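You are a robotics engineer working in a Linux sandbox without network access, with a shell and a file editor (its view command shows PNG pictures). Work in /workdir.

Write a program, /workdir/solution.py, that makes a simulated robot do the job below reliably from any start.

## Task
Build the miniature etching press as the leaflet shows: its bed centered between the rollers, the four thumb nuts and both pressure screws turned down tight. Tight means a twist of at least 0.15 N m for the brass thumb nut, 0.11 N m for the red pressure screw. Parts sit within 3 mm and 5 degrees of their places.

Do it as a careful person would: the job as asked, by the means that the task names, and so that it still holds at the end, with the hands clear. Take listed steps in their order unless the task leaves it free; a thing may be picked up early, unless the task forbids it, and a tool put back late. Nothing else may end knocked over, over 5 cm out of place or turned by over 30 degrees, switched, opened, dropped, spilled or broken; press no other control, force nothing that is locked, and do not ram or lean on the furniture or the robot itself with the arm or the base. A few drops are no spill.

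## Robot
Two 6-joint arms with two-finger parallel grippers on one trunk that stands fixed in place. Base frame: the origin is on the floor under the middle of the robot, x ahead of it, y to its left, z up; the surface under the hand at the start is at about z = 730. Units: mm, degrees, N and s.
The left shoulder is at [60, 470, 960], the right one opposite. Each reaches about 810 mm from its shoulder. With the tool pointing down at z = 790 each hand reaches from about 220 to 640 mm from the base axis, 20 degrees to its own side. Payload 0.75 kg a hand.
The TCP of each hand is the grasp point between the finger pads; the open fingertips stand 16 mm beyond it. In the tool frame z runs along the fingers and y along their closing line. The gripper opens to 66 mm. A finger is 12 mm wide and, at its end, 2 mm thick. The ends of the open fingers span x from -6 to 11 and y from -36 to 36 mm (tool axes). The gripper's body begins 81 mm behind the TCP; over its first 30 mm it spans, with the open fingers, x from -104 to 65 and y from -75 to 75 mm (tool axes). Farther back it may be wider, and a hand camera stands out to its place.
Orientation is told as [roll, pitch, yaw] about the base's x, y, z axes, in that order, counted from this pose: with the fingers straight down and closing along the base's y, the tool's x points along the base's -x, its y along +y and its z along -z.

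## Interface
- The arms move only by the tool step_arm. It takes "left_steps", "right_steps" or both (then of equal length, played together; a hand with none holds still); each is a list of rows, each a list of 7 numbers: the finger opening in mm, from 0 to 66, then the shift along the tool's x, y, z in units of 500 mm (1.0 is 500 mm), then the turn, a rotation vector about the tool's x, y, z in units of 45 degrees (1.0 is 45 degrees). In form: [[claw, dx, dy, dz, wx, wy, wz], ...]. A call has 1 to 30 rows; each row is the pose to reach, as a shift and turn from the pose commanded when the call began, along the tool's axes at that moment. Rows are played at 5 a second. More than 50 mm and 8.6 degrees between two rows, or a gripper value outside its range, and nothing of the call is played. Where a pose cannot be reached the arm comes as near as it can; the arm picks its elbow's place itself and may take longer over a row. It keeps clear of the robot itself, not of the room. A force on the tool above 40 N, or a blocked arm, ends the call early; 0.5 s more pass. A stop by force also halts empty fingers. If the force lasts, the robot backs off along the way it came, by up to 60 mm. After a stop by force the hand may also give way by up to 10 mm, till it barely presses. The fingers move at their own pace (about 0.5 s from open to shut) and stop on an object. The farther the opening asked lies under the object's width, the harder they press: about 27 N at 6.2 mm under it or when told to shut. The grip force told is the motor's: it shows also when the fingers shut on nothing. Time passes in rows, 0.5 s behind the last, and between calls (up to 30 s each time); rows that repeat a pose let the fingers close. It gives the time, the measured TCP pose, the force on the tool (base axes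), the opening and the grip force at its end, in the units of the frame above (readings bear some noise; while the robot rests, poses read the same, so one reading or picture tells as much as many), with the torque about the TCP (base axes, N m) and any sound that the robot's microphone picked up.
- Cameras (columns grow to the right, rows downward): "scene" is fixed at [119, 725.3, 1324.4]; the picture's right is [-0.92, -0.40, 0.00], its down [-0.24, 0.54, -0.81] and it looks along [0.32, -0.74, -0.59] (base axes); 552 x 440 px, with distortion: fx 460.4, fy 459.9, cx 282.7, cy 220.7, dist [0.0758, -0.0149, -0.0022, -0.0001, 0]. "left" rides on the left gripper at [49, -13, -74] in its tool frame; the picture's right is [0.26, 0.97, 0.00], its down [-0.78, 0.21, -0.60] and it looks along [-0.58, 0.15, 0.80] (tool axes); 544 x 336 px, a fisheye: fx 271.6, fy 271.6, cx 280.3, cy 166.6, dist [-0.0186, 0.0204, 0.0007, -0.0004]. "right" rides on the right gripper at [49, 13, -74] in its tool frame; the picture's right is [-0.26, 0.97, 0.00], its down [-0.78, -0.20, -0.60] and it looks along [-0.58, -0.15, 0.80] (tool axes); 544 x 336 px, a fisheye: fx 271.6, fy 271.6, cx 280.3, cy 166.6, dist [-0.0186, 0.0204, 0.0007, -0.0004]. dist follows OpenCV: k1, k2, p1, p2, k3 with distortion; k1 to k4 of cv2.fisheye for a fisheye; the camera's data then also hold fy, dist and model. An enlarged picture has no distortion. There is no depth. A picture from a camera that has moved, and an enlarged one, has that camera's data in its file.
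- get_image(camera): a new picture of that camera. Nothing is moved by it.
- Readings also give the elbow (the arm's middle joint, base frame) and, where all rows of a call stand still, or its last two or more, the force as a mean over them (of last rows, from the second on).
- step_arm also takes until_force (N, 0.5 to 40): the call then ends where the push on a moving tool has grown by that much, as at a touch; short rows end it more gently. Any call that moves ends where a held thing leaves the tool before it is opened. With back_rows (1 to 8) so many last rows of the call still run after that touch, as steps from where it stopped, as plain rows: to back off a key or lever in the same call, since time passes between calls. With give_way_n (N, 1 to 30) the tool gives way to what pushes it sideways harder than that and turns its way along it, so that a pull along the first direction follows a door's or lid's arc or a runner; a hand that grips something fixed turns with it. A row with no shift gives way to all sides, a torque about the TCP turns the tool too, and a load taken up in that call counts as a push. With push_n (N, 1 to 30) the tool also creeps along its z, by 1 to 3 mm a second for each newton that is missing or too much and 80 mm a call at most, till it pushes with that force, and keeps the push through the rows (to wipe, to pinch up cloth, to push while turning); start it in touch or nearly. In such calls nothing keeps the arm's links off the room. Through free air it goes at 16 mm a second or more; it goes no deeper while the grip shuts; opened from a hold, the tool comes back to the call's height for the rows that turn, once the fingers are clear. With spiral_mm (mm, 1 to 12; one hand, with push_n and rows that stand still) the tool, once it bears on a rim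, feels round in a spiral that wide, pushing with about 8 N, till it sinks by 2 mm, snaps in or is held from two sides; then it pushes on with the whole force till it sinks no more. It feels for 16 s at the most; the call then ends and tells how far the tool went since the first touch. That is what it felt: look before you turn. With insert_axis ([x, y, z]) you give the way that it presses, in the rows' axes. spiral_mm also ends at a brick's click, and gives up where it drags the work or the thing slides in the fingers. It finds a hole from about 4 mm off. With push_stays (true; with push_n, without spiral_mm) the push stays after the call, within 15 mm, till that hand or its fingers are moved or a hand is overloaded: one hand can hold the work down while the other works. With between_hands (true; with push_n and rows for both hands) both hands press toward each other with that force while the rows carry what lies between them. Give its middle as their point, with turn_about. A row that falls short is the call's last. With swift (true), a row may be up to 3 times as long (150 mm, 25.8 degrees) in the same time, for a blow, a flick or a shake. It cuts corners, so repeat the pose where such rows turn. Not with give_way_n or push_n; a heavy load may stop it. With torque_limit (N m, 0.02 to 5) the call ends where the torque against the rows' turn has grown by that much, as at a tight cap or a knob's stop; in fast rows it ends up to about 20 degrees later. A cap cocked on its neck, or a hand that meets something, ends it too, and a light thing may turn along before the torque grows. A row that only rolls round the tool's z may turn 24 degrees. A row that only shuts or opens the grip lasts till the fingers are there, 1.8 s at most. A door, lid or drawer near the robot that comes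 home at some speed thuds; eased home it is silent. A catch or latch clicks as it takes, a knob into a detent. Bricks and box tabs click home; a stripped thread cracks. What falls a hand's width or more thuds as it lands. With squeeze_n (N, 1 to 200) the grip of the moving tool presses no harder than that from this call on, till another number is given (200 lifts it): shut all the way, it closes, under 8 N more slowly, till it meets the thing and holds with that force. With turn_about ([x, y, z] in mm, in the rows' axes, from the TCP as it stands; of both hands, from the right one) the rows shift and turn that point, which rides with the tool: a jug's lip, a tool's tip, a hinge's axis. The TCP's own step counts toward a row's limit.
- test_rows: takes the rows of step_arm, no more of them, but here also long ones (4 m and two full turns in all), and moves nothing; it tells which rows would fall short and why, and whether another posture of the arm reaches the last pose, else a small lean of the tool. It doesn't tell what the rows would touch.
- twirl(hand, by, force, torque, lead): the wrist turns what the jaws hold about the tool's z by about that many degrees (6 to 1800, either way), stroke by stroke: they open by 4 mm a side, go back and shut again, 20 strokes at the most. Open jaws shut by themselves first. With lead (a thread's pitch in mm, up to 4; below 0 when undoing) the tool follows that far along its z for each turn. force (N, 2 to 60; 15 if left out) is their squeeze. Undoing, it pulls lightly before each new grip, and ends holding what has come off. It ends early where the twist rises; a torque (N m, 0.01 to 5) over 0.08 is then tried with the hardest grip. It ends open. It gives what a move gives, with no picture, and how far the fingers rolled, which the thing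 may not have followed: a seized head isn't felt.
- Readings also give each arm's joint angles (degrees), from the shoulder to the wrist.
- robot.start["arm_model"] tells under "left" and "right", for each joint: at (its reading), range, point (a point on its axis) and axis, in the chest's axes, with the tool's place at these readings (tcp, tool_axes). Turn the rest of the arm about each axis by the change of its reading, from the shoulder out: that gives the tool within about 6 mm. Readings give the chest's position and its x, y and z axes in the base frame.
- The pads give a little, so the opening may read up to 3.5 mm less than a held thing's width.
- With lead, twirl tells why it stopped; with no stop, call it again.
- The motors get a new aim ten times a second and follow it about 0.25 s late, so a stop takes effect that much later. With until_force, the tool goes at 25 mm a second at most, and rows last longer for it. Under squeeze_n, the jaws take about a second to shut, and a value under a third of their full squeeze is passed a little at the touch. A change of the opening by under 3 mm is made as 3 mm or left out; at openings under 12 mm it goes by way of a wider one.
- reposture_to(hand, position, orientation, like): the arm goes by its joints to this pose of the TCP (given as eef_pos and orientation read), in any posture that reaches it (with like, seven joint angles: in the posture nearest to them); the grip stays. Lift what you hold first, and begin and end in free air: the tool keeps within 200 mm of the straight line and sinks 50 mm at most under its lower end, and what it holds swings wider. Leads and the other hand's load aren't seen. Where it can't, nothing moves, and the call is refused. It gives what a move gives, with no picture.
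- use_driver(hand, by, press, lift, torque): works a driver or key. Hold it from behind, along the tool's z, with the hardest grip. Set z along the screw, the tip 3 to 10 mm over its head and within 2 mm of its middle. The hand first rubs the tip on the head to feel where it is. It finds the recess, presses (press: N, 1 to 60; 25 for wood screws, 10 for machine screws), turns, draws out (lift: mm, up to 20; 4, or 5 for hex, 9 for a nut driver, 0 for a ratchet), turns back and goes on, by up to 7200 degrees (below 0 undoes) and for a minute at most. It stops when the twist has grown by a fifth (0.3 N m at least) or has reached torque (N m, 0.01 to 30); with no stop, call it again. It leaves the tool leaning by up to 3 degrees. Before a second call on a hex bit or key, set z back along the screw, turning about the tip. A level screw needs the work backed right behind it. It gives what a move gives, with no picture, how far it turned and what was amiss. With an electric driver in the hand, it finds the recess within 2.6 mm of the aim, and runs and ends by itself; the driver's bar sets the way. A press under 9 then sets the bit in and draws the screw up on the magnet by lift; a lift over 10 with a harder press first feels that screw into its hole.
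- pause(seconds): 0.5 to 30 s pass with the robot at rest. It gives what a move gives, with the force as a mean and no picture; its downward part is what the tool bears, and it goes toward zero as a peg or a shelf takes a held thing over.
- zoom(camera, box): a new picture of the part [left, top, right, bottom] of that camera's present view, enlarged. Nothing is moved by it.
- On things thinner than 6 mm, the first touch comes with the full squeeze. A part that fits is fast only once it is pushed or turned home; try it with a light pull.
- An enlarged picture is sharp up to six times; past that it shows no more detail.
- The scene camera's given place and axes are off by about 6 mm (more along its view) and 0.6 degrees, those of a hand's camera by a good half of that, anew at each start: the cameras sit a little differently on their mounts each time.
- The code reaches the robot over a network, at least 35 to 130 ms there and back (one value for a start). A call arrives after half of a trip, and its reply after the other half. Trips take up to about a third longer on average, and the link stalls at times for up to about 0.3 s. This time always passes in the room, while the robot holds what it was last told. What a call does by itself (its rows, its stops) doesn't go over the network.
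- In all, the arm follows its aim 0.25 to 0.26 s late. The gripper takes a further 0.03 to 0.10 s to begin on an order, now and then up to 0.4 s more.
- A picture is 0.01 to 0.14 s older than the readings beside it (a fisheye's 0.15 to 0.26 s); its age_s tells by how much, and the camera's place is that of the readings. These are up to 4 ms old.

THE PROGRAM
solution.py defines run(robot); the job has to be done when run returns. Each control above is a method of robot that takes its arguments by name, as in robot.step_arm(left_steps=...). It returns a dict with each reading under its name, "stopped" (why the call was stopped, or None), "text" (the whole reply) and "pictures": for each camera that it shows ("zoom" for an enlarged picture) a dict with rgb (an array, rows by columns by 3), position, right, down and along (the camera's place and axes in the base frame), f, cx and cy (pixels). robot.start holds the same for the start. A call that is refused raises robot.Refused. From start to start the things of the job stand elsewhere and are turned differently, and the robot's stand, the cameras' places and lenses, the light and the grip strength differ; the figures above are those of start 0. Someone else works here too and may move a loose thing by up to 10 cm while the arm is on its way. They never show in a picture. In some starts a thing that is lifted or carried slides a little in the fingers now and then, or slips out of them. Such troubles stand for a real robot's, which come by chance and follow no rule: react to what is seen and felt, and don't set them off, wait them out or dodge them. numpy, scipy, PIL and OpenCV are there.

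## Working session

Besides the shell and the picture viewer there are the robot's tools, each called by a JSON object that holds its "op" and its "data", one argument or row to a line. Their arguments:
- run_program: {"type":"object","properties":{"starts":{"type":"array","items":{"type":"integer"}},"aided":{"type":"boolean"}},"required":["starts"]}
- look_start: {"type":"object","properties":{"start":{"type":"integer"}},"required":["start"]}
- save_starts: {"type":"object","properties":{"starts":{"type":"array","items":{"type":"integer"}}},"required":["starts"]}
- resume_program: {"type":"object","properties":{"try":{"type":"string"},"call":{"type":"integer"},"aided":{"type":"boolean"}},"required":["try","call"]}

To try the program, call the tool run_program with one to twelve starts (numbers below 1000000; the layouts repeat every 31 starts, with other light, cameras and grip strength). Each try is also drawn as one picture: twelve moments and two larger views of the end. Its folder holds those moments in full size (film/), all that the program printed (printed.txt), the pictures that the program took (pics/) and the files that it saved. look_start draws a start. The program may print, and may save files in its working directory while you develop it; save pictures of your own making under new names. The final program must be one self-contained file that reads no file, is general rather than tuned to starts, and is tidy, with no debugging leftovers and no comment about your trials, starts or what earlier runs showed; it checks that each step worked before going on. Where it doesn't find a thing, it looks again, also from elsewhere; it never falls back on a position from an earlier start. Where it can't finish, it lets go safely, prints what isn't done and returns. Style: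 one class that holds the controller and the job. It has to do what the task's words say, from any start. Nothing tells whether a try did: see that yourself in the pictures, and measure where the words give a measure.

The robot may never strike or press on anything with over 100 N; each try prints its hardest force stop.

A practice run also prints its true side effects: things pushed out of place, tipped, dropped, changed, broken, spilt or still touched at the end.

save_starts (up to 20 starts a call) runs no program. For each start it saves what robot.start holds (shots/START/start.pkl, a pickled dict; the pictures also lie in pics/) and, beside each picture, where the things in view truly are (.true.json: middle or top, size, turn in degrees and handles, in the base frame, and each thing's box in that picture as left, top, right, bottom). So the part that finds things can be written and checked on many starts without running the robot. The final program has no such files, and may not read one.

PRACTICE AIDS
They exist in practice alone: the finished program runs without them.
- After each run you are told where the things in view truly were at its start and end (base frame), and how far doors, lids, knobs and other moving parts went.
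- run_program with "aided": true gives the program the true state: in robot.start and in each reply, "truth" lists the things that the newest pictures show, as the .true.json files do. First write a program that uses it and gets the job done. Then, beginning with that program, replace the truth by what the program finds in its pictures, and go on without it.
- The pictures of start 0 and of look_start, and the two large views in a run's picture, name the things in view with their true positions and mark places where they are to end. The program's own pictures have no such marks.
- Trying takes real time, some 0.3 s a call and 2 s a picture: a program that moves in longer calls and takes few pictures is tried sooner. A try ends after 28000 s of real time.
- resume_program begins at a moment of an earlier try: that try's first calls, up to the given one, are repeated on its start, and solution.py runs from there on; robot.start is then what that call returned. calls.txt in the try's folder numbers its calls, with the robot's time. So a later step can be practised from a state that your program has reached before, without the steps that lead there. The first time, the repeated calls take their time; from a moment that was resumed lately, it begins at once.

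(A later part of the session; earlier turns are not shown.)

```bash
cd /workdir; cat src/c_vis.py src/e_look.py
```

```text
# ---------------------------------------------------------------- pictures (points are in the camera's axes)

def make_view(picture):
    told = shift(*picture['position'])
    told[:3, :3] = Rotation.from_matrix(np.array([picture[k] for k in ('right', 'down', 'along')]).T).as_matrix()
    rgb = np.ascontiguousarray(picture['rgb'])
    r, g, b = np.moveaxis(np.log(cv2.GaussianBlur(rgb.astype(np.float32), (0, 0), .8) + 14), 2, 0)
    return Record(rgb=rgb, told=told, size=np.array(rgb.shape[1::-1]), tone=np.dstack([(r + g + b) / 3, 1.2 * (r - g), .9 * (b - g)]),
                  f=np.array([picture['f'], picture.get('fy', picture['f'])]), centre=np.array([picture['cx'], picture['cy']]),
                  fisheye=np.r_[picture['dist'][::-1], 1] if picture.get('model') == 'fisheye' else None, responses={})


def project(view, points):
    p = np.atleast_2d(points)
    if view.fisheye is None:
        return p[:, :2] / np.maximum(p[:, 2:], 1.) * view.f + view.centre
    r = np.hypot(p[:, 0], p[:, 1]) + 1e-9
    t = np.arctan2(r, p[:, 2])
    return p[:, :2] * (t * np.polyval(view.fisheye, t * t) / r)[:, None] * view.f + view.centre


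def rays(view, pixels):
    xy = (np.atleast_2d(pixels) - view.centre) / view.f
    if view.fisheye is None:
        return unit(np.c_[xy, np.ones(len(xy))])
    t = bent = np.linalg.norm(xy, axis=1, keepdims=True) + 1e-9
    for _ in range(5):
        t = bent / np.polyval(view.fisheye, t * t)
    return np.c_[xy / bent * np.sin(t), np.cos(t)]


def inside(view, pixels, margin=3):
    return ((pixels >= margin) & (pixels <= view.size - 1 - margin)).all(-1)


def visible(view, shape, pose, blockers, spacing=6.):
    """The edge points that the picture should show, their directions, and what share they are of the unhindered view."""
    eye = inv(pose)[:3, 3]
    step = float(2 ** (np.round(2 * np.log2(spacing * norm(pose[:3, 3]) / view.f[0])) / 2))
    points, ways = edges(shape, step, eye)
    facing = (np.abs((ways * unit(eye - points)).sum(1)) < .97) & ~hides(shape, points, eye, -.12)
    seen = apply(pose, points)
    keep = facing & inside(view, project(view, seen)) & (seen[:, 2] > 15)
    for other, place, grow in blockers:
        back = inv(place)
        keep[keep] = ~hides(other, apply(back, seen[keep]), back[:3, 3], grow)
    return points[keep], ways[keep], keep.sum() / (facing.sum() + 1)


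def normals_at(view, pose, points, ways):
    pixels = project(view, apply(pose, points))
    along = unit(project(view, apply(pose, points + .2 * ways)) - pixels)
    return pixels, np.c_[-along[:, 1], along[:, 0]]


def match(view, pixels, normals, reach):
    """For each edge point: how far along its normal the likeliest colour step lies, and how clear that step is."""
    offsets = np.arange(-np.ceil(reach) - 2, np.ceil(reach) + 2.1)
    profile = 0
    for side in (-1.5, 0, 1.5):
        at = (pixels[:, None] + normals[:, None] * offsets[:, None] + side * normals[:, None, ::-1] * [1, -1]).astype(np.float32)
        profile = profile + cv2.remap(view.tone, at[..., 0], at[..., 1], cv2.INTER_LINEAR, borderMode=cv2.BORDER_REPLICATE) / 3
    slope = np.linalg.norm(profile[:, 2:] - profile[:, :-2], axis=2) / 2
    left, mid, right = slope[:, :-2], slope[:, 1:-1], slope[:, 2:]
    peak = (mid >= left) & (mid > right) & (mid > .012)
    offset = np.where(peak, offsets[2:-2] + .5 * (left - right) / np.minimum(left - 2 * mid + right, -1e-9), 0)
    trust = peak * np.minimum(mid / .07, 1) * (1 + np.minimum(mid, .3))
    best = np.argmax(trust / (1 + (offset / (.4 * reach)) ** 2), axis=1)
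    return offset[np.arange(len(best)), best], trust[np.arange(len(best)), best]


def stiffness(slack, pose=np.eye(4)):
    """The weight of a prior, in the axes of a thing at pose, that is off by slack (shifts, then turns) in outer axes."""
    axes = np.kron(np.eye(2), pose[:3, :3])
    return axes.T @ np.diag(1 / np.array(slack, float) ** 2) @ axes


def fit(view, shape, pose, blockers, stiff, reaches, prior=None):
    """Refines a pose on the picture's edges, looking as many pixels to either side as reaches gives for each round."""
    prior, information = pose if prior is None else prior, stiff
    for turn, reach in enumerate(reaches):
        if turn % 2 == 0:
            points, ways, whole = visible(view, shape, pose, blockers)
        if len(points) < 12:
            return Record(pose=pose, score=0., points=points, whole=whole, information=information)
        pixels, normals = normals_at(view, pose, points, ways)
        offset, trust = match(view, pixels, normals, reach)
        goal = (pixels * normals).sum(1) + offset
        for _ in range(3):
            place, *nudged = ((project(view, apply(pose @ n, points)) * normals).sum(1) for n in [np.eye(4), *NUDGES])
            jacobian = (np.array(nudged) - place).T / .01
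            weight = .3 * trust / (1 + ((goal - place) / (.35 * reach)) ** 2) ** 2 * (2 / reach) ** 2
            information = jacobian.T @ (weight[:, None] * jacobian) + stiff
            pull = jacobian.T @ (weight * (goal - place)) - stiff @ untwist(inv(prior) @ pose)
            pose = pose @ twist(np.linalg.solve(information, pull))
    offset, trust = match(view, *normals_at(view, pose, points, ways), 3)
    score = float(np.mean(np.minimum(trust * 2, 1) * np.exp(-(offset / 2) ** 2)))
    return Record(pose=pose, score=score, points=points, whole=whole, information=information)


def polish(view, shape, found, blockers, stiff, enough=.8):
    """Tries to better a middling fit by starting anew from poses around it."""
    turn = min(160 / shape.radius, 8)
    for _ in range(3):
        if found.score > enough or not len(found.points):
            break
        centre = shift(*found.points.mean(0))
        fits = [fit(view, shape, found.pose @ centre @ twist(sign * size * row) @ inv(centre), blockers, stiff, (*reaches, 5, 3, 2, 2))
                for row in np.diag([3, 3, 3, turn, turn, turn]) for sign in (-1, 1) for size, reaches in ((1, (12, 8)), (.6, ()))]
        best = max(fits, key=lambda other: other.score)
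        if best.score < found.score + .02:
            break
        found = best
    return found


def slopes(view):
    """The products of the colours' gradients at each pixel, and how clear an edge they make."""
    gx, gy = (cv2.Sobel(view.tone, cv2.CV_32F, *d, scale=1 / 8) for d in ((1, 0), (0, 1)))
    xx, xy, yy = (gx * gx).sum(2), (gx * gy).sum(2), (gy * gy).sum(2)
    return xx, xy, yy, np.clip((np.sqrt(xx + yy) - .012) / .05, 0, 1)


def responses(view, blur):
    """For eight edge directions: how near each pixel lies to such an edge."""
    if blur not in view.responses:
        xx, xy, yy, strength = slopes(view)
        maps = []
        for k in range(8):
            c, s = np.cos(k * np.pi / 8), np.sin(k * np.pi / 8)
            layer = (strength * ((c * c * xx + 2 * c * s * xy + s * s * yy) / (xx + yy + 1e-9)) ** 6).astype(np.float32)
            maps.append(cv2.GaussianBlur(cv2.dilate(layer, np.ones((blur | 1,) * 2, np.uint8)), (0, 0), .6 * blur))
        view.responses[blur] = np.array(maps)
    return view.responses[blur]


def search(view, shape, poses, blockers, radius, blur=5, keep=3):
    """The best of the poses, each shifted across the line of sight by up to radius pixels."""
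    maps = np.pad(responses(view, blur), ((0, 0), (radius, radius), (radius, radius)))
    stride = max(1, blur * 3 // 4)
    grid = np.arange(-(radius // stride), radius // stride + 1) * stride
    found = []
    for pose in poses:
        points, ways, _ = visible(view, shape, pose, blockers, spacing=10.)
        if len(points) < 10:
            continue
        pixels, normals = normals_at(view, pose, points, ways)
        way = np.round(np.arctan2(normals[:, 1], normals[:, 0]) * 8 / np.pi).astype(int) % 8
        u, v = (np.round(pixels).astype(int) + radius).T
        score = maps[way[:, None, None], v[:, None, None] + grid[:, None], u[:, None, None] + grid].mean(0)
        dv, du = np.unravel_index(score.argmax(), score.shape)
        a, b = rays(view, [pixels.mean(0), pixels.mean(0) + [grid[du], grid[dv]]])
        found.append((score.max(), shift(*(b - a) * np.linalg.norm(apply(pose, points), axis=1).mean()) @ pose))
    return [pose for _, pose in sorted(found, key=lambda f: -f[0])[:keep]]


def colours(view, table):
    """A mask for each colour of the job, told from the table's own colour in this camera."""
    red, blue = view.tone[..., 1] - table[0], view.tone[..., 2] - table[1]
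    glare = (view.tone[..., 0] > 5.25) & (red > .06) & (red < .3) & (blue < 0)
    return {'table': (np.hypot(red, blue) < .065) & (view.tone[..., 0] > 3.9),
            'blue': (red < -.12) & (blue > .1),
            'brass': (blue < -.17) & (blue < -.85 * red) | glare,
            'wood': (red > .17) & (blue < -.3 * red) & (blue > -.85 * red) | glare,
            'orange': (red > .33) & (red < .85) & (blue > -.4 * red),
            'red': (red > .75) & (blue > -.3 * red),
            'grey': (np.hypot(red - .11, blue - .07) < .075) & (red + blue > .08)}


def pixels_of(view, pose, points):
    u, v = np.clip(project(view, apply(pose, points)).round(), 0, view.size - 1).astype(int).T
    return v, u


def share_on(mask, view, pose, points):
    """The share of a shape's points that fall on the mask."""
    return mask[pixels_of(view, pose, points)].sum() / (len(points) + 1e-9)


def explained(view, shape, found):
    """The share of the picture's edges within a fit's outline that the fit accounts for."""
    strength, dots = slopes(view)[3], np.zeros(view.size[::-1], bool)
    dots[pixels_of(view, found.pose, found.points)] = True
    return strength[grown(dots, 4)].sum() / (strength[grown(silhouette(view, shape, found.pose), 4)].sum() + 1)


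def ground_points(view, camera, height=TABLE):
    """Where each pixel's ray meets the level at that height."""
    v, u = np.mgrid[:view.size[1], :view.size[0]]
    ways = rays(view, np.c_[u.ravel(), v.ravel()]) @ camera[:3, :3].T
    points = camera[:3, 3] + ways * ((height - camera[2, 3]) / np.minimum(ways[:, 2:], -.05))
    return points.reshape(*u.shape, 3)


def silhouette(view, shape, pose):
    mask = np.zeros(view.size[::-1], np.uint8)
    for corners in shape.hulls:
        points = apply(pose, corners)
        if points[:, 2].min() > 5:
            cv2.fillConvexPoly(mask, cv2.convexHull(project(view, points).round().astype(np.int32)), 1)
    return mask > 0


def grown(mask, pixels):
    return cv2.dilate(mask.astype(np.uint8), cv2.getStructuringElement(cv2.MORPH_ELLIPSE, (2 * pixels + 1,) * 2)) > 0

    # ------------------------------------------------------------ looking

    def zoom(self, arm, point, radius):
        """An enlarged picture of what lies within radius of a point given in the camera's axes."""
        u, v = project(arm.lens, point)[0]
        half = np.clip(272 * radius / norm(point), 36, 166)
        u, v = np.clip(u, half, 543 - half), np.clip(v, half, 335 - half)
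        box = [int(u - half), int(v - half), int(u + half), int(v + half)]
        return make_view(self.call('zoom', camera=arm.name, box=box)['pictures']['zoom'])

    def zoom_on(self, arm, thing, doubt):
        return self.zoom(arm, apply(inv(self.camera(arm)), thing.pose[:3, 3]), 1.1 * thing.kind.shape.radius + doubt + 4)

    def calibrate_eye(self, arm):
        """Finds how the camera sits on the hand from the fingers in its picture."""
        self.set_opening(arm, 30)
        fingers, nominal = tip_shape(self.width(arm)), inv(EYES[arm.name])
        view = self.zoom(arm, nominal[:3, 3], 45)
        best = max((fit(view, fingers, pose, (), stiffness((5, 5, 5, .35, .35, .35)), (20, 16, 12, 8, 5, 3, 2, 2), nominal)
                    for pose in search(view, fingers, [nominal @ shift(z=z) for z in (-5, 0, 5)], (), 70, blur=8)),
                   key=lambda found: found.score)
        if best.score > .7:
            arm.eye = inv(best.pose)
        self.set_opening(arm, 66)
        return best.score > .7

    def vantage(self, arm, point, distance, turn=0., lean=0.):
        """A tool pose that shows the point between the open fingers, leaning out as far as the reach asks."""
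        across = np.cross(np.subtract(point, shoulder(arm.side)), UP)
        for more in range(0, 80, 3):
            pose = twist([0, 0, 0, *unit(across) * (lean + more)]) @ rot('z', turn) @ DOWN
            pose = placed(pose, point - pose[:3, :3] @ (arm.eye[:3, 3] + distance * unit([-.4, 0, 1])))
            if norm(wrist(arm.side, pose)) < REACH - 10:
                break
        return pose

    def blockers(self, arm, thing):
        """What may hide a thing from the camera, in the camera's axes."""
        back = inv(self.camera(arm))
        found = [(finger_shape(self.width(arm)), inv(arm.eye), .8)]
        for other in self.things:
            if other is arm.held and other is not thing:
                found.append((other.kind.shape, inv(arm.eye) @ arm.grip, .5))
            elif other is not thing and not (thing.kind is REST and other.host is thing) and norm((other.pose - thing.pose)[:3, 3]) < 200:
                found.append((other.kind.shape, back @ other.pose, .3))
        return found

    def recognise(self, arm, view, thing, poses, doubt, tilt=2.):
        """The best fit of a thing near one of the poses, which may be off by doubt mm, and how well the colours agree."""
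        shape, back, blockers = thing.shape, inv(self.camera(arm)), self.blockers(arm, thing)
        poses, again = [back @ pose for pose in poses], self.knows(thing) and not thing.host and poses[0] is thing.pose
        scale = view.f[0] / norm(poses[0][:3, 3])
        wide = doubt > 2 and (len(poses) > 1 or doubt * scale > 12)
        if wide:
            poses = search(view, shape, poses, blockers, int(min(doubt * scale, 200)) + 4, keep=min(len(poses), 5))
        slack = (10, 10, 2 * tilt, tilt, tilt, 15) if doubt > 2 else (doubt, doubt, doubt / 2, tilt, tilt, tilt)
        fits = [fit(view, shape, pose, blockers, stiffness(slack, inv(back) @ pose),
                    (16, 12, 8, 5, 3, 2, 2, 2) if wide else (8, 5, 3, 2, 2, 2)) for pose in poses]
        if not fits:
            return Record(score=0., good=False)
        for found in fits:
            found.explains = explained(view, shape, found) if can_tumble(thing.kind) else 1.
        found = max(fits, key=lambda found: found.score * found.explains * min(len(found.points) / 40, 1))
        if thing.kind is REST and found.score > .35 or thing is self.frame or again:
            enough = .94 if thing.kind is BED else .8 if thing.kind in (FRAME, REST) else .65
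            stiff = stiffness((10, 10, 4, 2, 2, 4), inv(back) @ found.pose)
            vars(found).update(vars(polish(view, shape, found, blockers, stiff, enough)))
        masks = colours(view, arm.table)
        found.tint, found.bare = (share_on(mask, view, found.pose, found.points)
                                  for mask in (grown(masks[thing.kind.colour], 4), ~grown(~masks['table'], 3)))
< truncated lines 278-364 >
...se], slack, slack / 2) for pose, slack in starts),
                    key=lambda found: found.good * found.score)
        seen = found.good and np.linalg.inv(found.information).diagonal()[:3].max() < (6 if thing.kind in (NUT, SCREW) else 1.7)
        if seen:
            thing.pose = self.camera(arm) @ found.pose
            thing.seat = inv(self.frame.pose) @ thing.pose
        return seen

    def see_neighbours(self, arm, thing):
        """Finds again what stands close by a thing, so that the room between them is known from one view."""
        for other in self.things:
            if (other is not thing and other is not thing.host and not other.host
                    and gap(thing.kind.shape, thing.pose, other.kind.shape, other.pose, 30) < 25):
                self.see(arm, other, 12)

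    def see_held(self, arm, doubt=4.):
        """Measures how the held part sits in the fingers; it may have slid or turned between them."""
        shape, back, arm.held.pose = arm.held.kind.shape, inv(arm.eye), self.tool(arm) @ arm.grip
        view = self.zoom(arm, apply(back, arm.grip[:3, 3]), 1.1 * shape.radius + 6)
        blockers, stiff = self.blockers(arm, arm.held), stiffness((3, .7, 3, 2, 8, 3), arm.grip)
        slid = [back @ shift(x, 0, z) @ arm.grip for x, z in ((0, 0), (-2.5, 0), (2.5, 0), (0, 2.5))]
        turned = [back @ shift(z=16) @ rot('y', a) @ shift(z=-16) @ arm.grip for a in range(-20, 21, 5)]
        starts = [(pose, (6, 4)) for pose in slid]
        starts += [(pose, (12, 8)) for pose in slid[:1] + search(view, shape, turned, blockers, int(doubt * view.f[0] / 105), keep=3)]
        fits = [fit(view, shape, pose, blockers, stiff, (*reaches, 5, 3, 2, 2, 2, 2)) for pose, reaches in starts]
        found = max(fits, key=lambda found: found.score + .02 * (found is fits[0]))
        enough = .94 if arm.held.kind is BED else arm.held.kind.merit + .05
        found = polish(view, shape, found, blockers, stiffness((3, 2, 3, 6, 8, 6), arm.grip), enough)
        seen = found.score > min(.5, arm.held.kind.merit - .05)
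        if seen:
            arm.grip = nearest_alike(arm.held.kind, arm.eye @ found.pose, arm.grip)
        return seen

    def overview(self, arm):
        """A whole picture, where each of its pixels meets the table's level, and which of them do so nearby."""
        view, camera = make_view(self.call('get_image', camera=arm.name)['pictures'][arm.name]), self.camera(arm)
        ground = ground_points(view, camera)
        cells = cells_of(ground)
        return view, ground, ((cells > 0) & (cells < MAP_SIZE)).all(2) & (np.linalg.norm(ground - camera[:3, 3], axis=2) < 620)

    def learn_table(self, arm):
        """Takes the commonest colour round the frame for the table's, or that well ahead of the robot till the frame is found."""
        view, ground, near = self.overview(arm)
        near &= np.linalg.norm(ground - self.frame.pose[:3, 3], axis=2) < 230 if self.things else ground[..., 0] > 380
        tones = view.tone[near & (view.tone[..., 0] > 4.5)][:, 1:]
        tones = tones[::len(tones) // 600 + 1]
        apart = np.linalg.norm(tones[:, None] - tones, axis=2)
        arm.table = np.median(tones[apart[(apart < .025).sum(1).argmax()] < .065], axis=0)

    def patches(self, arm):
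        """Patches of colour in a whole picture that no known thing explains, largest first."""
        (view, ground, near), camera = self.overview(arm), self.camera(arm)
        masks = colours(view, arm.table)
        self.bare[tuple(cells_of(ground[near & ~grown(~masks['table'], 1)]).T)] = True
        for thing in self.things:
            pose = inv(camera) @ thing.pose
            body = silhouette(view, thing.kind.shape, pose)
            shown = body.sum() > 40 and near[body].all() and inside(view, project(view, apply(pose, thing.kind.shape.corners))).all()
            if shown and thing is not self.frame and not thing.host and masks['table'][body].mean() > .75:
                self.forget(thing)
        size = np.abs(np.cross(np.gradient(ground, axis=0), np.gradient(ground, axis=1))[..., 2])
        found = []
        covers = [(thing.kind, grown(silhouette(view, thing.kind.shape, inv(camera) @ thing.pose), 3)) for thing in self.things]
        for colour in sorted({kind.colour for kind in KINDS}):
            mask = masks[colour] & near
            for kind, cover in covers:
                if kind is not BLOCK or colour != SCREW.colour:
                    mask &= ~cover
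            mask = cv2.morphologyEx(mask.astype(np.uint8), cv2.MORPH_OPEN, np.ones((2, 2), np.uint8)) > 0
            boss = masks['brass'] & (colour == BRIDGE.colour)
            count, labels = cv2.connectedComponents(grown(mask | boss, 3).astype(np.uint8))
            for label in np.flatnonzero(np.bincount(labels[mask], size[mask], count) > 40):
                patch = (labels == label) & mask
                around = grown(patch, 7) & ~grown(patch, 4)
                if (masks['table'] | masks['wood'])[around].mean() > .4 and patch.sum() > 12:
                    ray = camera[:3, :3] @ rays(view, np.argwhere(patch).mean(0)[::-1])[0]
                    found.append(Record(colour=colour, area=size[patch].sum(), ray=ray,
                                        spot=camera[:3, 3] + ray * (TABLE + 10 - camera[2, 3]) / ray[2]))
        return sorted(found, key=lambda patch: -patch.area)

    def guesses(self, kind, patch, rest):
        """Poses in which a thing of that kind would make this patch of colour."""
        poses = []
        for turn in range(0, 360, 10 if kind.shape.radius < 60 else 5):
            pose = shift(z=TABLE) @ rot('z', turn) @ rest
            if poses and difference(kind, pose, poses[0])[1] < 2:
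                break
            spot = apply(pose, kind.middle)
            poses.append(shift(*(patch.spot + patch.ray * (spot[2] - patch.spot[2]) / patch.ray[2] - spot)) @ pose)
        return poses

    def loads(self, kind):
        """The sets of rollers that may lie on a thing of that kind, the fullest first; one that was lost may lie elsewhere."""
        rollers = [roller for roller in self.missing() if kind is REST and roller in (WHEEL, ROLLER)]
        return [load for count in (2, 1, 0) for load in combinations(rollers, count)
                if all(roller in load or roller.name in self.last_places for roller in rollers)]

    def face_wheel(self, arm, view, rest, found):
        """A fit of the rollers' rest that is turned so that the handwheel falls on red."""
        red = grown(colours(view, arm.table)[WHEEL.colour], 4)
        for turn in HALF_TURN:
            other = self.recognise(arm, view, rest, [self.camera(arm) @ found.pose @ turn], 2)
            if other.score and share_on(red, view, other.pose, other.points[other.points[:, 1] < -60]) > .6:
                return other
        return Record(score=0.)

    def identify(self, arm, patch, kinds):
        """Looks closely at a patch of colour and adds the thing that makes it, if it is of one of the kinds."""
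        trials = [(kind, load, np.allclose(rest[2], kind.rests[0][2]) and load == self.loads(kind)[0], self.guesses(kind, patch, rest))
                  for kind in kinds if kind.colour == patch.colour and kind.area[0] < patch.area < kind.area[1]
                  for rest in kind.rests for load in self.loads(kind)]
        if not trials:
            return
        radius = max(kind.shape.radius * (1.7 if kind is WHEEL else 1.1) for kind, *_ in trials)
        view = self.zoom(arm, apply(inv(self.camera(arm)), patch.spot), radius + 15)
        masks, results = colours(view, arm.table), []
        for kind, load, usual, poses in trials:
            thing = a_thing(kind, poses[0])
            if load:
                thing.shape = rest_shape(*(roller.cradle for roller in load))
            found = self.recognise(arm, view, thing, poses, 6 + .3 * kind.shape.radius)
            if found.score and WHEEL in load:
                found = self.face_wheel(arm, view, thing, found)
            if found.score:
                body, seen = silhouette(view, thing.shape, found.pose), self.camera(arm) @ found.pose
                thing.pose = min(poses, key=lambda pose: norm(untwist(inv(pose) @ seen)[3:]) + abs(pose[2, 3] - seen[2, 3]))
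                found.inside = (masks[patch.colour] & body).sum() / ((masks[patch.colour] & grown(body, 20)).sum() + 1)
                likely = usual or can_tumble(kind) and kind.name in self.last_places
                clear = found.good and (usual or len(found.points) > 70)
                results.append((clear * found.score * found.inside * (1 if likely else .85), found, thing, load))
        if results:
            merit, found, thing, load = max(results, key=lambda result: result[0] * result[1].explains)
            enough = thing.kind.merit * (.85 if thing.kind.name in self.last_places else 1)
            if merit > enough and found.whole > .7 and len(found.points) > 40 and self.admit(arm, found, thing):
                self.things += [a_thing(roller, shift(roller.cradle, 0, CRADLE), thing) for roller in load]

    def admit(self, arm, found, thing):
        """Adds a new thing, unless a larger one stands in that place; smaller ones there were seen wrongly."""
        pose = placed(self.camera(arm) @ found.pose, [*(self.camera(arm) @ found.pose)[:2, 3], thing.pose[2, 3]])
        rivals = [other for other in self.things if other.host is not self.frame
                  and {other.kind.name, thing.kind.name} != {SCREW.name, BLOCK.name}
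                  and (found.score < .75 or other.kind.colour == thing.kind.colour)
                  and norm((other.pose - pose)[:3, 3]) < 200 and gap(thing.shape, pose, other.kind.shape, other.pose, 1) < -2]
        if any(other.kind.shape.radius >= thing.kind.shape.radius for other in rivals):
            return False
        for other in rivals:
            self.forget(other)
        self.absorb(arm, found, thing)
        self.things.append(thing)
        return True

    def forget(self, thing):
        gone = [other for other in self.things if other is thing or other.host is thing]
        self.last_places.update({other.kind.name: other.pose[:2, 3] for other in gone})
        self.things = [other for other in self.things if all(other is not one for one in gone)]

    def knows(self, thing):
        return any(other is thing for other in self.things)

    def missing(self):
        return [kind for kind in KINDS if sum(thing.kind is kind for thing in self.things) < kind.count]

    def table_outline(self):
        """The corners of as much of the table's top as has been seen."""
        bare = cv2.morphologyEx(self.bare.astype(np.uint8), cv2.MORPH_CLOSE, np.ones((3, 3), np.uint8))
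        cells = np.argwhere(cv2.morphologyEx(bare, cv2.MORPH_OPEN, np.ones((7, 7), np.uint8)))
        return cv2.convexHull((MAP_CORNER + CELL * (cells + .5)).astype(np.float32))

    def scan(self, arm):
        """Looks for the things that are missing in what the camera now shows."""
        patches, outline = self.patches(arm), self.table_outline()
        for patch in patches:
            if (patch.ray[2] < -.68 and cv2.pointPolygonTest(outline, patch.spot[:2].tolist(), True) > 4
                    and not any(norm(bridge.pose[:3, 3] - patch.spot) < 20 for bridge in self.loose(BRIDGE))):
                self.identify(arm, patch, [kind for kind in self.missing() if kind not in (WHEEL, ROLLER) or self.loose(REST)])

    def loose(self, kind):
        return [thing for thing in self.things if thing.kind is kind and thing.host is not self.frame]

    def look_for(self, kind):
        """Looks round the place where a thing was last lost, then everywhere."""
        self.empty_hands()
        place = self.last_places.setdefault(kind.name, self.middle)
        for rest in self.loose(REST) if kind in (WHEEL, ROLLER) else ():
            self.forget(rest)
        arm = self.left if place[1] > 0 else self.right
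        for distance, turn in (260, 0), (340, -70), (340, 60):
            if kind in self.missing():
                self.travel(arm, self.vantage(arm, [*place, TABLE], distance, turn * arm.side, -15))
                self.scan(arm)
        if kind in self.missing():
            self.survey()

    def find_frame(self, arm):
        """Looks for the frame in a whole picture."""
        known, self.things = self.things, []
        patches, self.things = self.patches(arm), known
        for patch in patches:
            if patch.colour == FRAME.colour and patch.area > FRAME.area[0] / 2:
                before, self.belief[12:] = self.belief[12:].copy(), [*self.guesses(FRAME, patch, FRAME.rests[0])[0][:2, 3], 0]
                self.loosen_frame(60, 30)
                self.settle()
                if self.see_frame(arm, 50, range(-60, 61, 8), 8):
                    return True
                self.belief[12:] = before
                self.settle()
        return False

    def view_frame(self, arm):
        """Looks at the frame from well above, wherever it has got to."""
        self.travel(arm, self.vantage(arm, apply(self.frame.pose, [0, 0, 40]), 310, -25 * arm.side))
        self.loosen_frame(10, 5)
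        if not (self.see_frame(arm, 30, (-8, 0, 8), 4) or self.find_frame(arm)):
            raise RuntimeError("the frame can't be found")

    def calibrate(self):
        """Finds the frame, and from it how far the readings of both arms are off."""
        self.things = []
        for arm in self.arms:
            self.reposture(arm, shift(330, 400 * arm.side, TABLE + 270) @ rot('y', 15) @ DOWN)
        for arm in self.arms:
            self.calibrate_eye(arm)
            for x, y in (270, 70), (270, -20), (340, 150), (400, 40):
                self.travel(arm, shift(x, y * arm.side, TABLE + 260) @ rot('y', 10) @ DOWN)
                self.learn_table(arm)
                if self.see_frame(arm, 70, range(-12, 13, 6), 8) if self.things else self.find_frame(arm):
                    self.things, self.middle = [self.frame], self.frame.pose[:2, 3]
                    break
            else:
                raise RuntimeError("the frame can't be found")
            for turn, lean in (-70, 0), (35, 25), (-25, 0):
                self.travel(arm, self.vantage(arm, apply(self.frame.pose, [0, 0, 40]), 290, turn * arm.side, lean))
                self.see_frame(arm, 30, (-4, 0, 4), 4)
            self.learn_table(arm)

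    def survey(self):
        """Looks over the table till every thing is found."""
        x0, y0 = self.middle
        for turn, distance in (0, 370), (-60, 300), (50, 300):
            for arm in self.arms:
                for x, y in (-170, 30), (-130, 260), (90, 300), (90, 130):
                    if self.missing() or not turn:
                        self.travel(arm, self.vantage(arm, [x0 + x, y0 + y * arm.side, TABLE], distance, turn * arm.side, -15))
                        self.scan(arm)
            if not self.missing():
                return
```

```bash
cd /workdir; sed -n 66,162p src/e_look.py; cat src/d_core.py
```

```text
            stiff = stiffness((10, 10, 4, 2, 2, 4), inv(back) @ found.pose)
            vars(found).update(vars(polish(view, shape, found, blockers, stiff, enough)))
        masks = colours(view, arm.table)
        found.tint, found.bare = (share_on(mask, view, found.pose, found.points)
                                  for mask in (grown(masks[thing.kind.colour], 4), ~grown(~masks['table'], 3)))
        found.good = (found.score > thing.kind.merit - .05 and found.tint >= thing.kind.tint and len(found.points) > 25
                      and found.bare < (.45 if found.score > .72 else .25))
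        return found

    def absorb(self, arm, found, thing):
        """Corrects the belief about the joints by a fit of a thing whose height and tilt are known.

        A sight of the frame that the joints can't explain means that it has been moved.
        """
        sight = unit(inv(found.pose)[:3, 3]) * norm(found.pose[:3, 3]) * .004
        noise = np.linalg.inv(found.information) + np.diag([.15] * 3 + [.1 if thing is self.frame else 1.5] * 3) ** 2
        noise[:3, :3] += np.outer(sight, sight)
        whiten, root = np.linalg.cholesky(np.linalg.inv(noise)).T, np.linalg.cholesky(self.doubt)
        joints, known = self.read_joints(arm), placed(thing.pose, [0, 0, thing.pose[2, 3]])
        seen = self.camera(arm) @ found.pose
        turn = untwist(seen @ inv(known))[5]

        def unpack(x):
            belief = self.belief + root @ x[:15]
            if thing is self.frame:
                return belief, shift(*belief[12:14], TABLE) @ rot('z', belief[14])
            return belief, shift(*(seen[:2, 3] + x[15:17])) @ rot('z', turn + x[17]) @ known

        def misfit(x):
            belief, pose = unpack(x)
            camera = forward(arm.side, joints + belief[arm.slots]) @ arm.eye
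            return np.r_[whiten @ untwist(inv(camera @ found.pose) @ pose), x[:15], x[15:] / 100]

        solved = least_squares(misfit, np.zeros(18), method='lm')
        if thing is self.frame and solved.cost > 7 and self.doubt[12, 12] < 50:
            self.loosen_frame(10, 8)
            return self.absorb(arm, found, thing)
        self.belief, thing.pose = unpack(solved.x)
        self.doubt = root @ np.linalg.inv(solved.jac.T @ solved.jac)[:15, :15] @ root.T
        self.settle()
        return 2 * solved.cost

    def settle(self):
        """Moves the frame to where it is believed to be, and with it and the roller rest what rides on them."""
        self.frame.pose = shift(*self.belief[12:14], TABLE) @ rot('z', self.belief[14])
        for thing in self.things:
            if thing.host:
                thing.pose = thing.host.pose @ thing.seat

    def loosen_frame(self, mm, degrees):
        self.doubt[12:, 12:] += np.diag([mm, mm, degrees]) ** 2

    def see_frame(self, arm, doubt=10., turns=(0,), tilt=2.):
        view = self.zoom(arm, apply(inv(self.camera(arm)) @ self.frame.pose, [0, 0, 45]), 105 + doubt)
        for doubt, turns in (doubt, turns), (doubt + 15, sorted({*turns, -10, -5, 5, 10})):
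            found = self.recognise(arm, view, self.frame, [self.frame.pose @ rot('z', turn) for turn in turns], doubt, tilt)
            if found.score > .6 and len(found.points) > (35 if doubt > 3 else 15):
                self.absorb(arm, found, self.frame)
                return True
        return False

    def see(self, arm, thing, doubt=10.):
        """Finds a thing again near where it is believed to rest."""
        if thing is self.frame:
            self.loosen_frame(.5, .3)
            return self.see_frame(arm, doubt)
        if thing.host is self.frame:
            return self.see_seated(arm, thing, 4. if self.see(arm, self.frame, doubt) else 6.)
        if thing.host:
            return self.see(arm, thing.host, doubt)
        if thing.kind is REST:
            thing.shape = rest_shape(*(other.kind.cradle for other in self.things if other.host is thing))
        view = self.zoom_on(arm, thing, doubt)
        found = self.recognise(arm, view, thing, [thing.pose], max(doubt, 3))
        seen = found.good and not (doubt > 3 and can_tumble(thing.kind) and self.lies_otherwise(arm, view, thing, found))
        if seen:
            self.absorb(arm, found, thing)
        return seen

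    def lies_otherwise(self, arm, view, thing, found):
        """Whether another way of lying fits the picture clearly better, as it does when the thing has tipped over."""
        spot = apply(self.camera(arm) @ found.pose, thing.kind.middle)
        patch = Record(spot=spot, ray=spot - self.camera(arm)[:3, 3])
        others = (self.recognise(arm, view, thing, self.guesses(thing.kind, patch, rest), 9) for rest in thing.kind.rests)
        return any(other.good and other.score * other.explains > 1.12 * found.score * found.explains
                   and difference(thing.kind, other.pose, found.pose)[1] > 25 for other in others)

    def see_seated(self, arm, thing, doubt, others=()):
        """Measures how a part lies in the frame, trying other likely places too; a view that leaves it open doesn't count."""
        view = self.zoom_on(arm, thing, doubt)
        starts = [(thing.pose, slack) for slack in {min(doubt, 2), doubt}] + [(self.frame.pose @ other, 2) for other in others]
        found = max((self.recognise(arm, view, thing, [pose], slack, slack / 2) for pose, slack in starts),
                    key=lambda found: found.good * found.score)
        seen = found.good and np.linalg.inv(found.information).diagonal()[:3].max() < (6 if thing.kind in (NUT, SCREW) else 1.7)
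        if seen:
            thing.pose = self.camera(arm) @ found.pose
            thing.seat = inv(self.frame.pose) @ thing.pose

# ---------------------------------------------------------------- the robot and the job

EYES = {'left': twist([48.8, -13.3, -73.8, -31.1, -24., 72.45]), 'right': twist([48.5, 11.7, -74.4, -25.6, -33.4, 100.8])}
DROOP = np.array([0, .5, .3, 0, .6, 0])
DROOP_LIMITS = (-1, -.3, -1, -2, -1.2, -2), (1, 1.6, 2, 2, 1.6, 2)
REACH, EASY = 594., 574.
CLEAR = TABLE + 150.
TOW_END = 312.
STROKE = 300.
CELL, MAP_CORNER, MAP_SIZE = 4., np.array([120., -600.]), (180, 300)


def cells_of(points):
    return ((points[..., :2] - MAP_CORNER) / CELL).astype(int)


class PressBuilder:
    """The controller for both arms, and the job."""

    def __init__(self, robot):
        self.robot, self.reading = robot, robot.start
        self.left, self.right = self.arms = [
            Record(name=name, side=side, slots=slots, eye=EYES[name], opening=66., held=None, grip=None,
                   span=0., goal=None, droop=DROOP, command=None, lens=make_view(robot.start['pictures'][name]), table=None)
            for name, side, slots in (('left', 1, slice(0, 6)), ('right', -1, slice(6, 12)))]
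        # What the joints' readings are off by, for both arms, then the frame's x, y and turn.
        self.belief = np.zeros(15)
        self.doubt = np.diag(np.r_[[2, 2, 2, 3.5, 3.5, 3.5] * 2, 50, 50, 20] ** 2)
        self.things, self.frame, self.middle, self.last_places = [], a_thing(FRAME, shift(z=TABLE)), None, {}
        self.bare, self.rest_drawn = np.zeros(MAP_SIZE, bool), False
        for arm in self.arms:
            arm.command = forward(arm.side, self.read_joints(arm) - DROOP)

    # ------------------------------------------------------------ readings and motion

    def call(self, control, **arguments):
        reply = getattr(self.robot, control)(**arguments)
        if 'left_eef_pos' in reply:
            for arm in self.arms:
                key = arm.name + '_joint angles'
                moved = np.abs(np.subtract(reply[key], self.reading[key])).max()
                self.doubt[arm.slots, arm.slots] += np.eye(6) * min(.002 * moved, .1)
            self.reading = reply
        return reply

    def read_joints(self, arm):
        pose = shift(*self.reading[arm.name + '_eef_pos'])
        pose[:3, :3] = Rotation.from_euler('xyz', self.reading[arm.name + '_orientation'], degrees=True).as_matrix()
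        return inverse(arm.side, pose @ DOWN)

    def tool(self, arm):
        """Where the tool truly is."""
        return forward(arm.side, self.read_joints(arm) + self.belief[arm.slots])

    def camera(self, arm):
        return self.tool(arm) @ arm.eye

    def width(self, arm):
        return self.reading[arm.name + '_gripper_width']

    def reaches(self, arm, pose, limit=REACH):
        joints = inverse(arm.side, pose) - self.belief[arm.slots]
        return norm(wrist(arm.side, pose)) < limit and (joints > JOINT_LOW).all() and (joints < JOINT_HIGH).all()

    def drawn_in(self, arm, pose):
        """The pose, righted and moved level toward the shoulder as far as it takes to be in reach."""
        for _ in range(4):
            joints = inverse(arm.side, pose)
            bent = joints[4] - self.belief[arm.slots][4] - JOINT_HIGH[4] - 1
            if bent > 0:
                pose = placed(forward(arm.side, joints - bent * np.eye(6)[4]), pose[:3, 3])
            x, y, z = wrist(arm.side, pose)
            over = np.hypot(x, y) - np.sqrt((REACH + 2) ** 2 - z * z)
            pose = shift(*unit([-x, -y]) * max(over, 0)) @ pose
        return pose

    def aim(self, arm, pose, droop=None):
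        """The command that brings the tool to this true pose."""
        return forward(arm.side, inverse(arm.side, pose) - self.belief[arm.slots] - (arm.droop if droop is None else droop))

    def learn_droop(self, arm, share=1.):
        """Learns how the joints lag behind their command; more than the limits would come from a touch."""
        lag = self.read_joints(arm) - inverse(arm.side, arm.command)
        arm.droop = np.clip(arm.droop + share * (lag - arm.droop), *DROOP_LIMITS)

    def follow(self, arm, command, reply):
        """Keeps track of the command; after a move that ended early the robot holds the pose that it has reached."""
        arm.command, shortfalls = command, re.findall(r'short by ([\d.]+) mm', reply['text'])
        if reply['stopped'] or shortfalls and float(shortfalls[-1]) > 8:
            arm.command, arm.droop = forward(arm.side, self.read_joints(arm) - DROOP), DROOP
        if reply['stopped'] or shortfalls:
            raise RuntimeError(reply['stopped'] or 'a pose was out of reach')

    def play(self, arm, commands, **options):
        """Sends one row for each command."""
        for first in range(0, len(commands), 20):
            chunk = commands[first:first + 20]
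            rows = [[float(arm.opening), *(untwist(inv(arm.command) @ c) / [500, 500, 500, 45, 45, 45]).tolist()] for c in chunk]
            self.follow(arm, chunk[-1], self.call('step_arm', **{arm.name + '_steps': rows}, **options))

    def glide(self, arm, poses, pace=12., rest=1, **options):
        """Moves along straight lines through true poses, by `pace` mm a row."""
        commands = [arm.command]
        for goal in (self.aim(arm, pose) for pose in poses):
            start = commands[-1]
            way = untwist(inv(start) @ goal)
            count = int(max(norm(way[:3]) / pace, norm(way[3:]) / 6)) + 1
            commands += [blend(start, goal, (k + 1) / count) for k in range(count)]
        self.play(arm, commands[1:] + commands[-1:] * rest, **options)

    def reposture(self, arm, pose):
        """Goes to a true pose by the joints; this also makes the commanded pose known again."""
        command = self.aim(arm, pose)
        try:
            reply = self.call('reposture_to', hand=arm.name, position=command[:3, 3].tolist(),
                              orientation=Rotation.from_matrix((command @ DOWN)[:3, :3]).as_euler('xyz', degrees=True).tolist(),
                              like=np.insert(inverse(arm.side, command), 2, 0).tolist())
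        except self.robot.Refused:
            self.glide(arm, joint_way(arm.side, self.tool(arm), pose)[1:], 30)
        else:
            self.follow(arm, command, reply)

    def lowest(self, arm, pose):
        points = np.r_[hand_shape(66).corners, apply(arm.grip, arm.held.kind.shape.corners) if arm.held else np.zeros((0, 3))]
        return apply(pose, points)[:, 2].min()

    def travel(self, arm, pose):
        other = self.right if arm is self.left else self.left
        if self.tool(other)[1, 3] * other.side < 380:
            self.park(other)
        self.swing(arm, pose)

    def swing(self, arm, pose, level=CLEAR):
        """Goes up, across and down to a pose."""
        arm.droop = DROOP
        ends = [self.tool(arm), pose]
        for extra in range(0, 100, 10):
            start, goal = (self.drawn_in(arm, shift(z=max(0, level + extra - self.lowest(arm, p))) @ p) for p in ends)
            if min(self.lowest(arm, p) for p in joint_way(arm.side, start, goal)) > level - 8:
                break
        if start[2, 3] > ends[0][2, 3] + 8:
            self.glide(arm, [self.drawn_in(arm, placed(ends[0], [*ends[0][:2, 3], start[2, 3]]))], 30, 0)
        self.reposture(arm, goal)
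        self.glide(arm, [pose], 25)

    def park(self, arm):
        self.swing(arm, shift(330, 450 * arm.side, TABLE + 230) @ DOWN)

    def set_opening(self, arm, opening, **options):
        arm.opening = opening
        self.play(arm, [arm.command], **options)

    def hop(self, arm, pose, rise=30., share=1.):
        """Comes down on a pose from above, always the same way, so that the joints' friction repeats and can be learnt."""
        out = unit([*wrist(arm.side, pose)[:2], 0])
        above = self.drawn_in(arm, shift(z=rise) @ pose)
        aside = shift(*(15 * UP + 8 * np.cross(UP, out) - 12 * out)) @ above
        if not self.is_free(arm, aside, self.width(arm), arm.held):
            aside = shift(z=15) @ above
        self.glide(arm, [above, self.drawn_in(arm, aside), above, pose], 8)
        self.learn_droop(arm, share)

    def sink(self, arm, depth, press=5.):
        """Goes straight down by depth, asking for at most `press` mm more; returns how far short it stays."""
        level, asked, short = self.tool(arm)[2, 3] - depth, 0., depth
        while short > .6 and asked < depth + press - .5 and asked - (depth - short) < press + 2:
            step = min(max(short, 1.5), depth + press - asked, 15)
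            count = int(step / 3) + 1
            self.play(arm, [shift(z=-step * (k + 1) / count) @ arm.command for k in range(count)])
            asked, short = asked + step, self.tool(arm)[2, 3] - level
        return short

    def rising_droop(self, arm):
        """By how much the joints lag behind their command while the hand goes up."""
        return np.array([0, norm(wrist(arm.side, self.tool(arm))) / 235, .95, 0, -.1, 0])

    def relax(self, arm):
        """Commands the pose that the hand has, so that it no longer strains against what it touches."""
        self.play(arm, [self.aim(arm, self.tool(arm), (DROOP + self.rising_droop(arm)) / 2)])

    def rise(self, arm, height, way=UP):
        """Goes straight up; the first row takes up the joints' friction, which would else swing the fingers inward."""
        here, droop = self.tool(arm), self.rising_droop(arm)
        commands = [self.aim(arm, self.drawn_in(arm, shift(*z * way) @ here), droop)
                    for z in np.r_[0, 3, 7, np.arange(12, height, 10), height] if z <= height]
        self.play(arm, [blend(arm.command, commands[0], .5), *commands])
```

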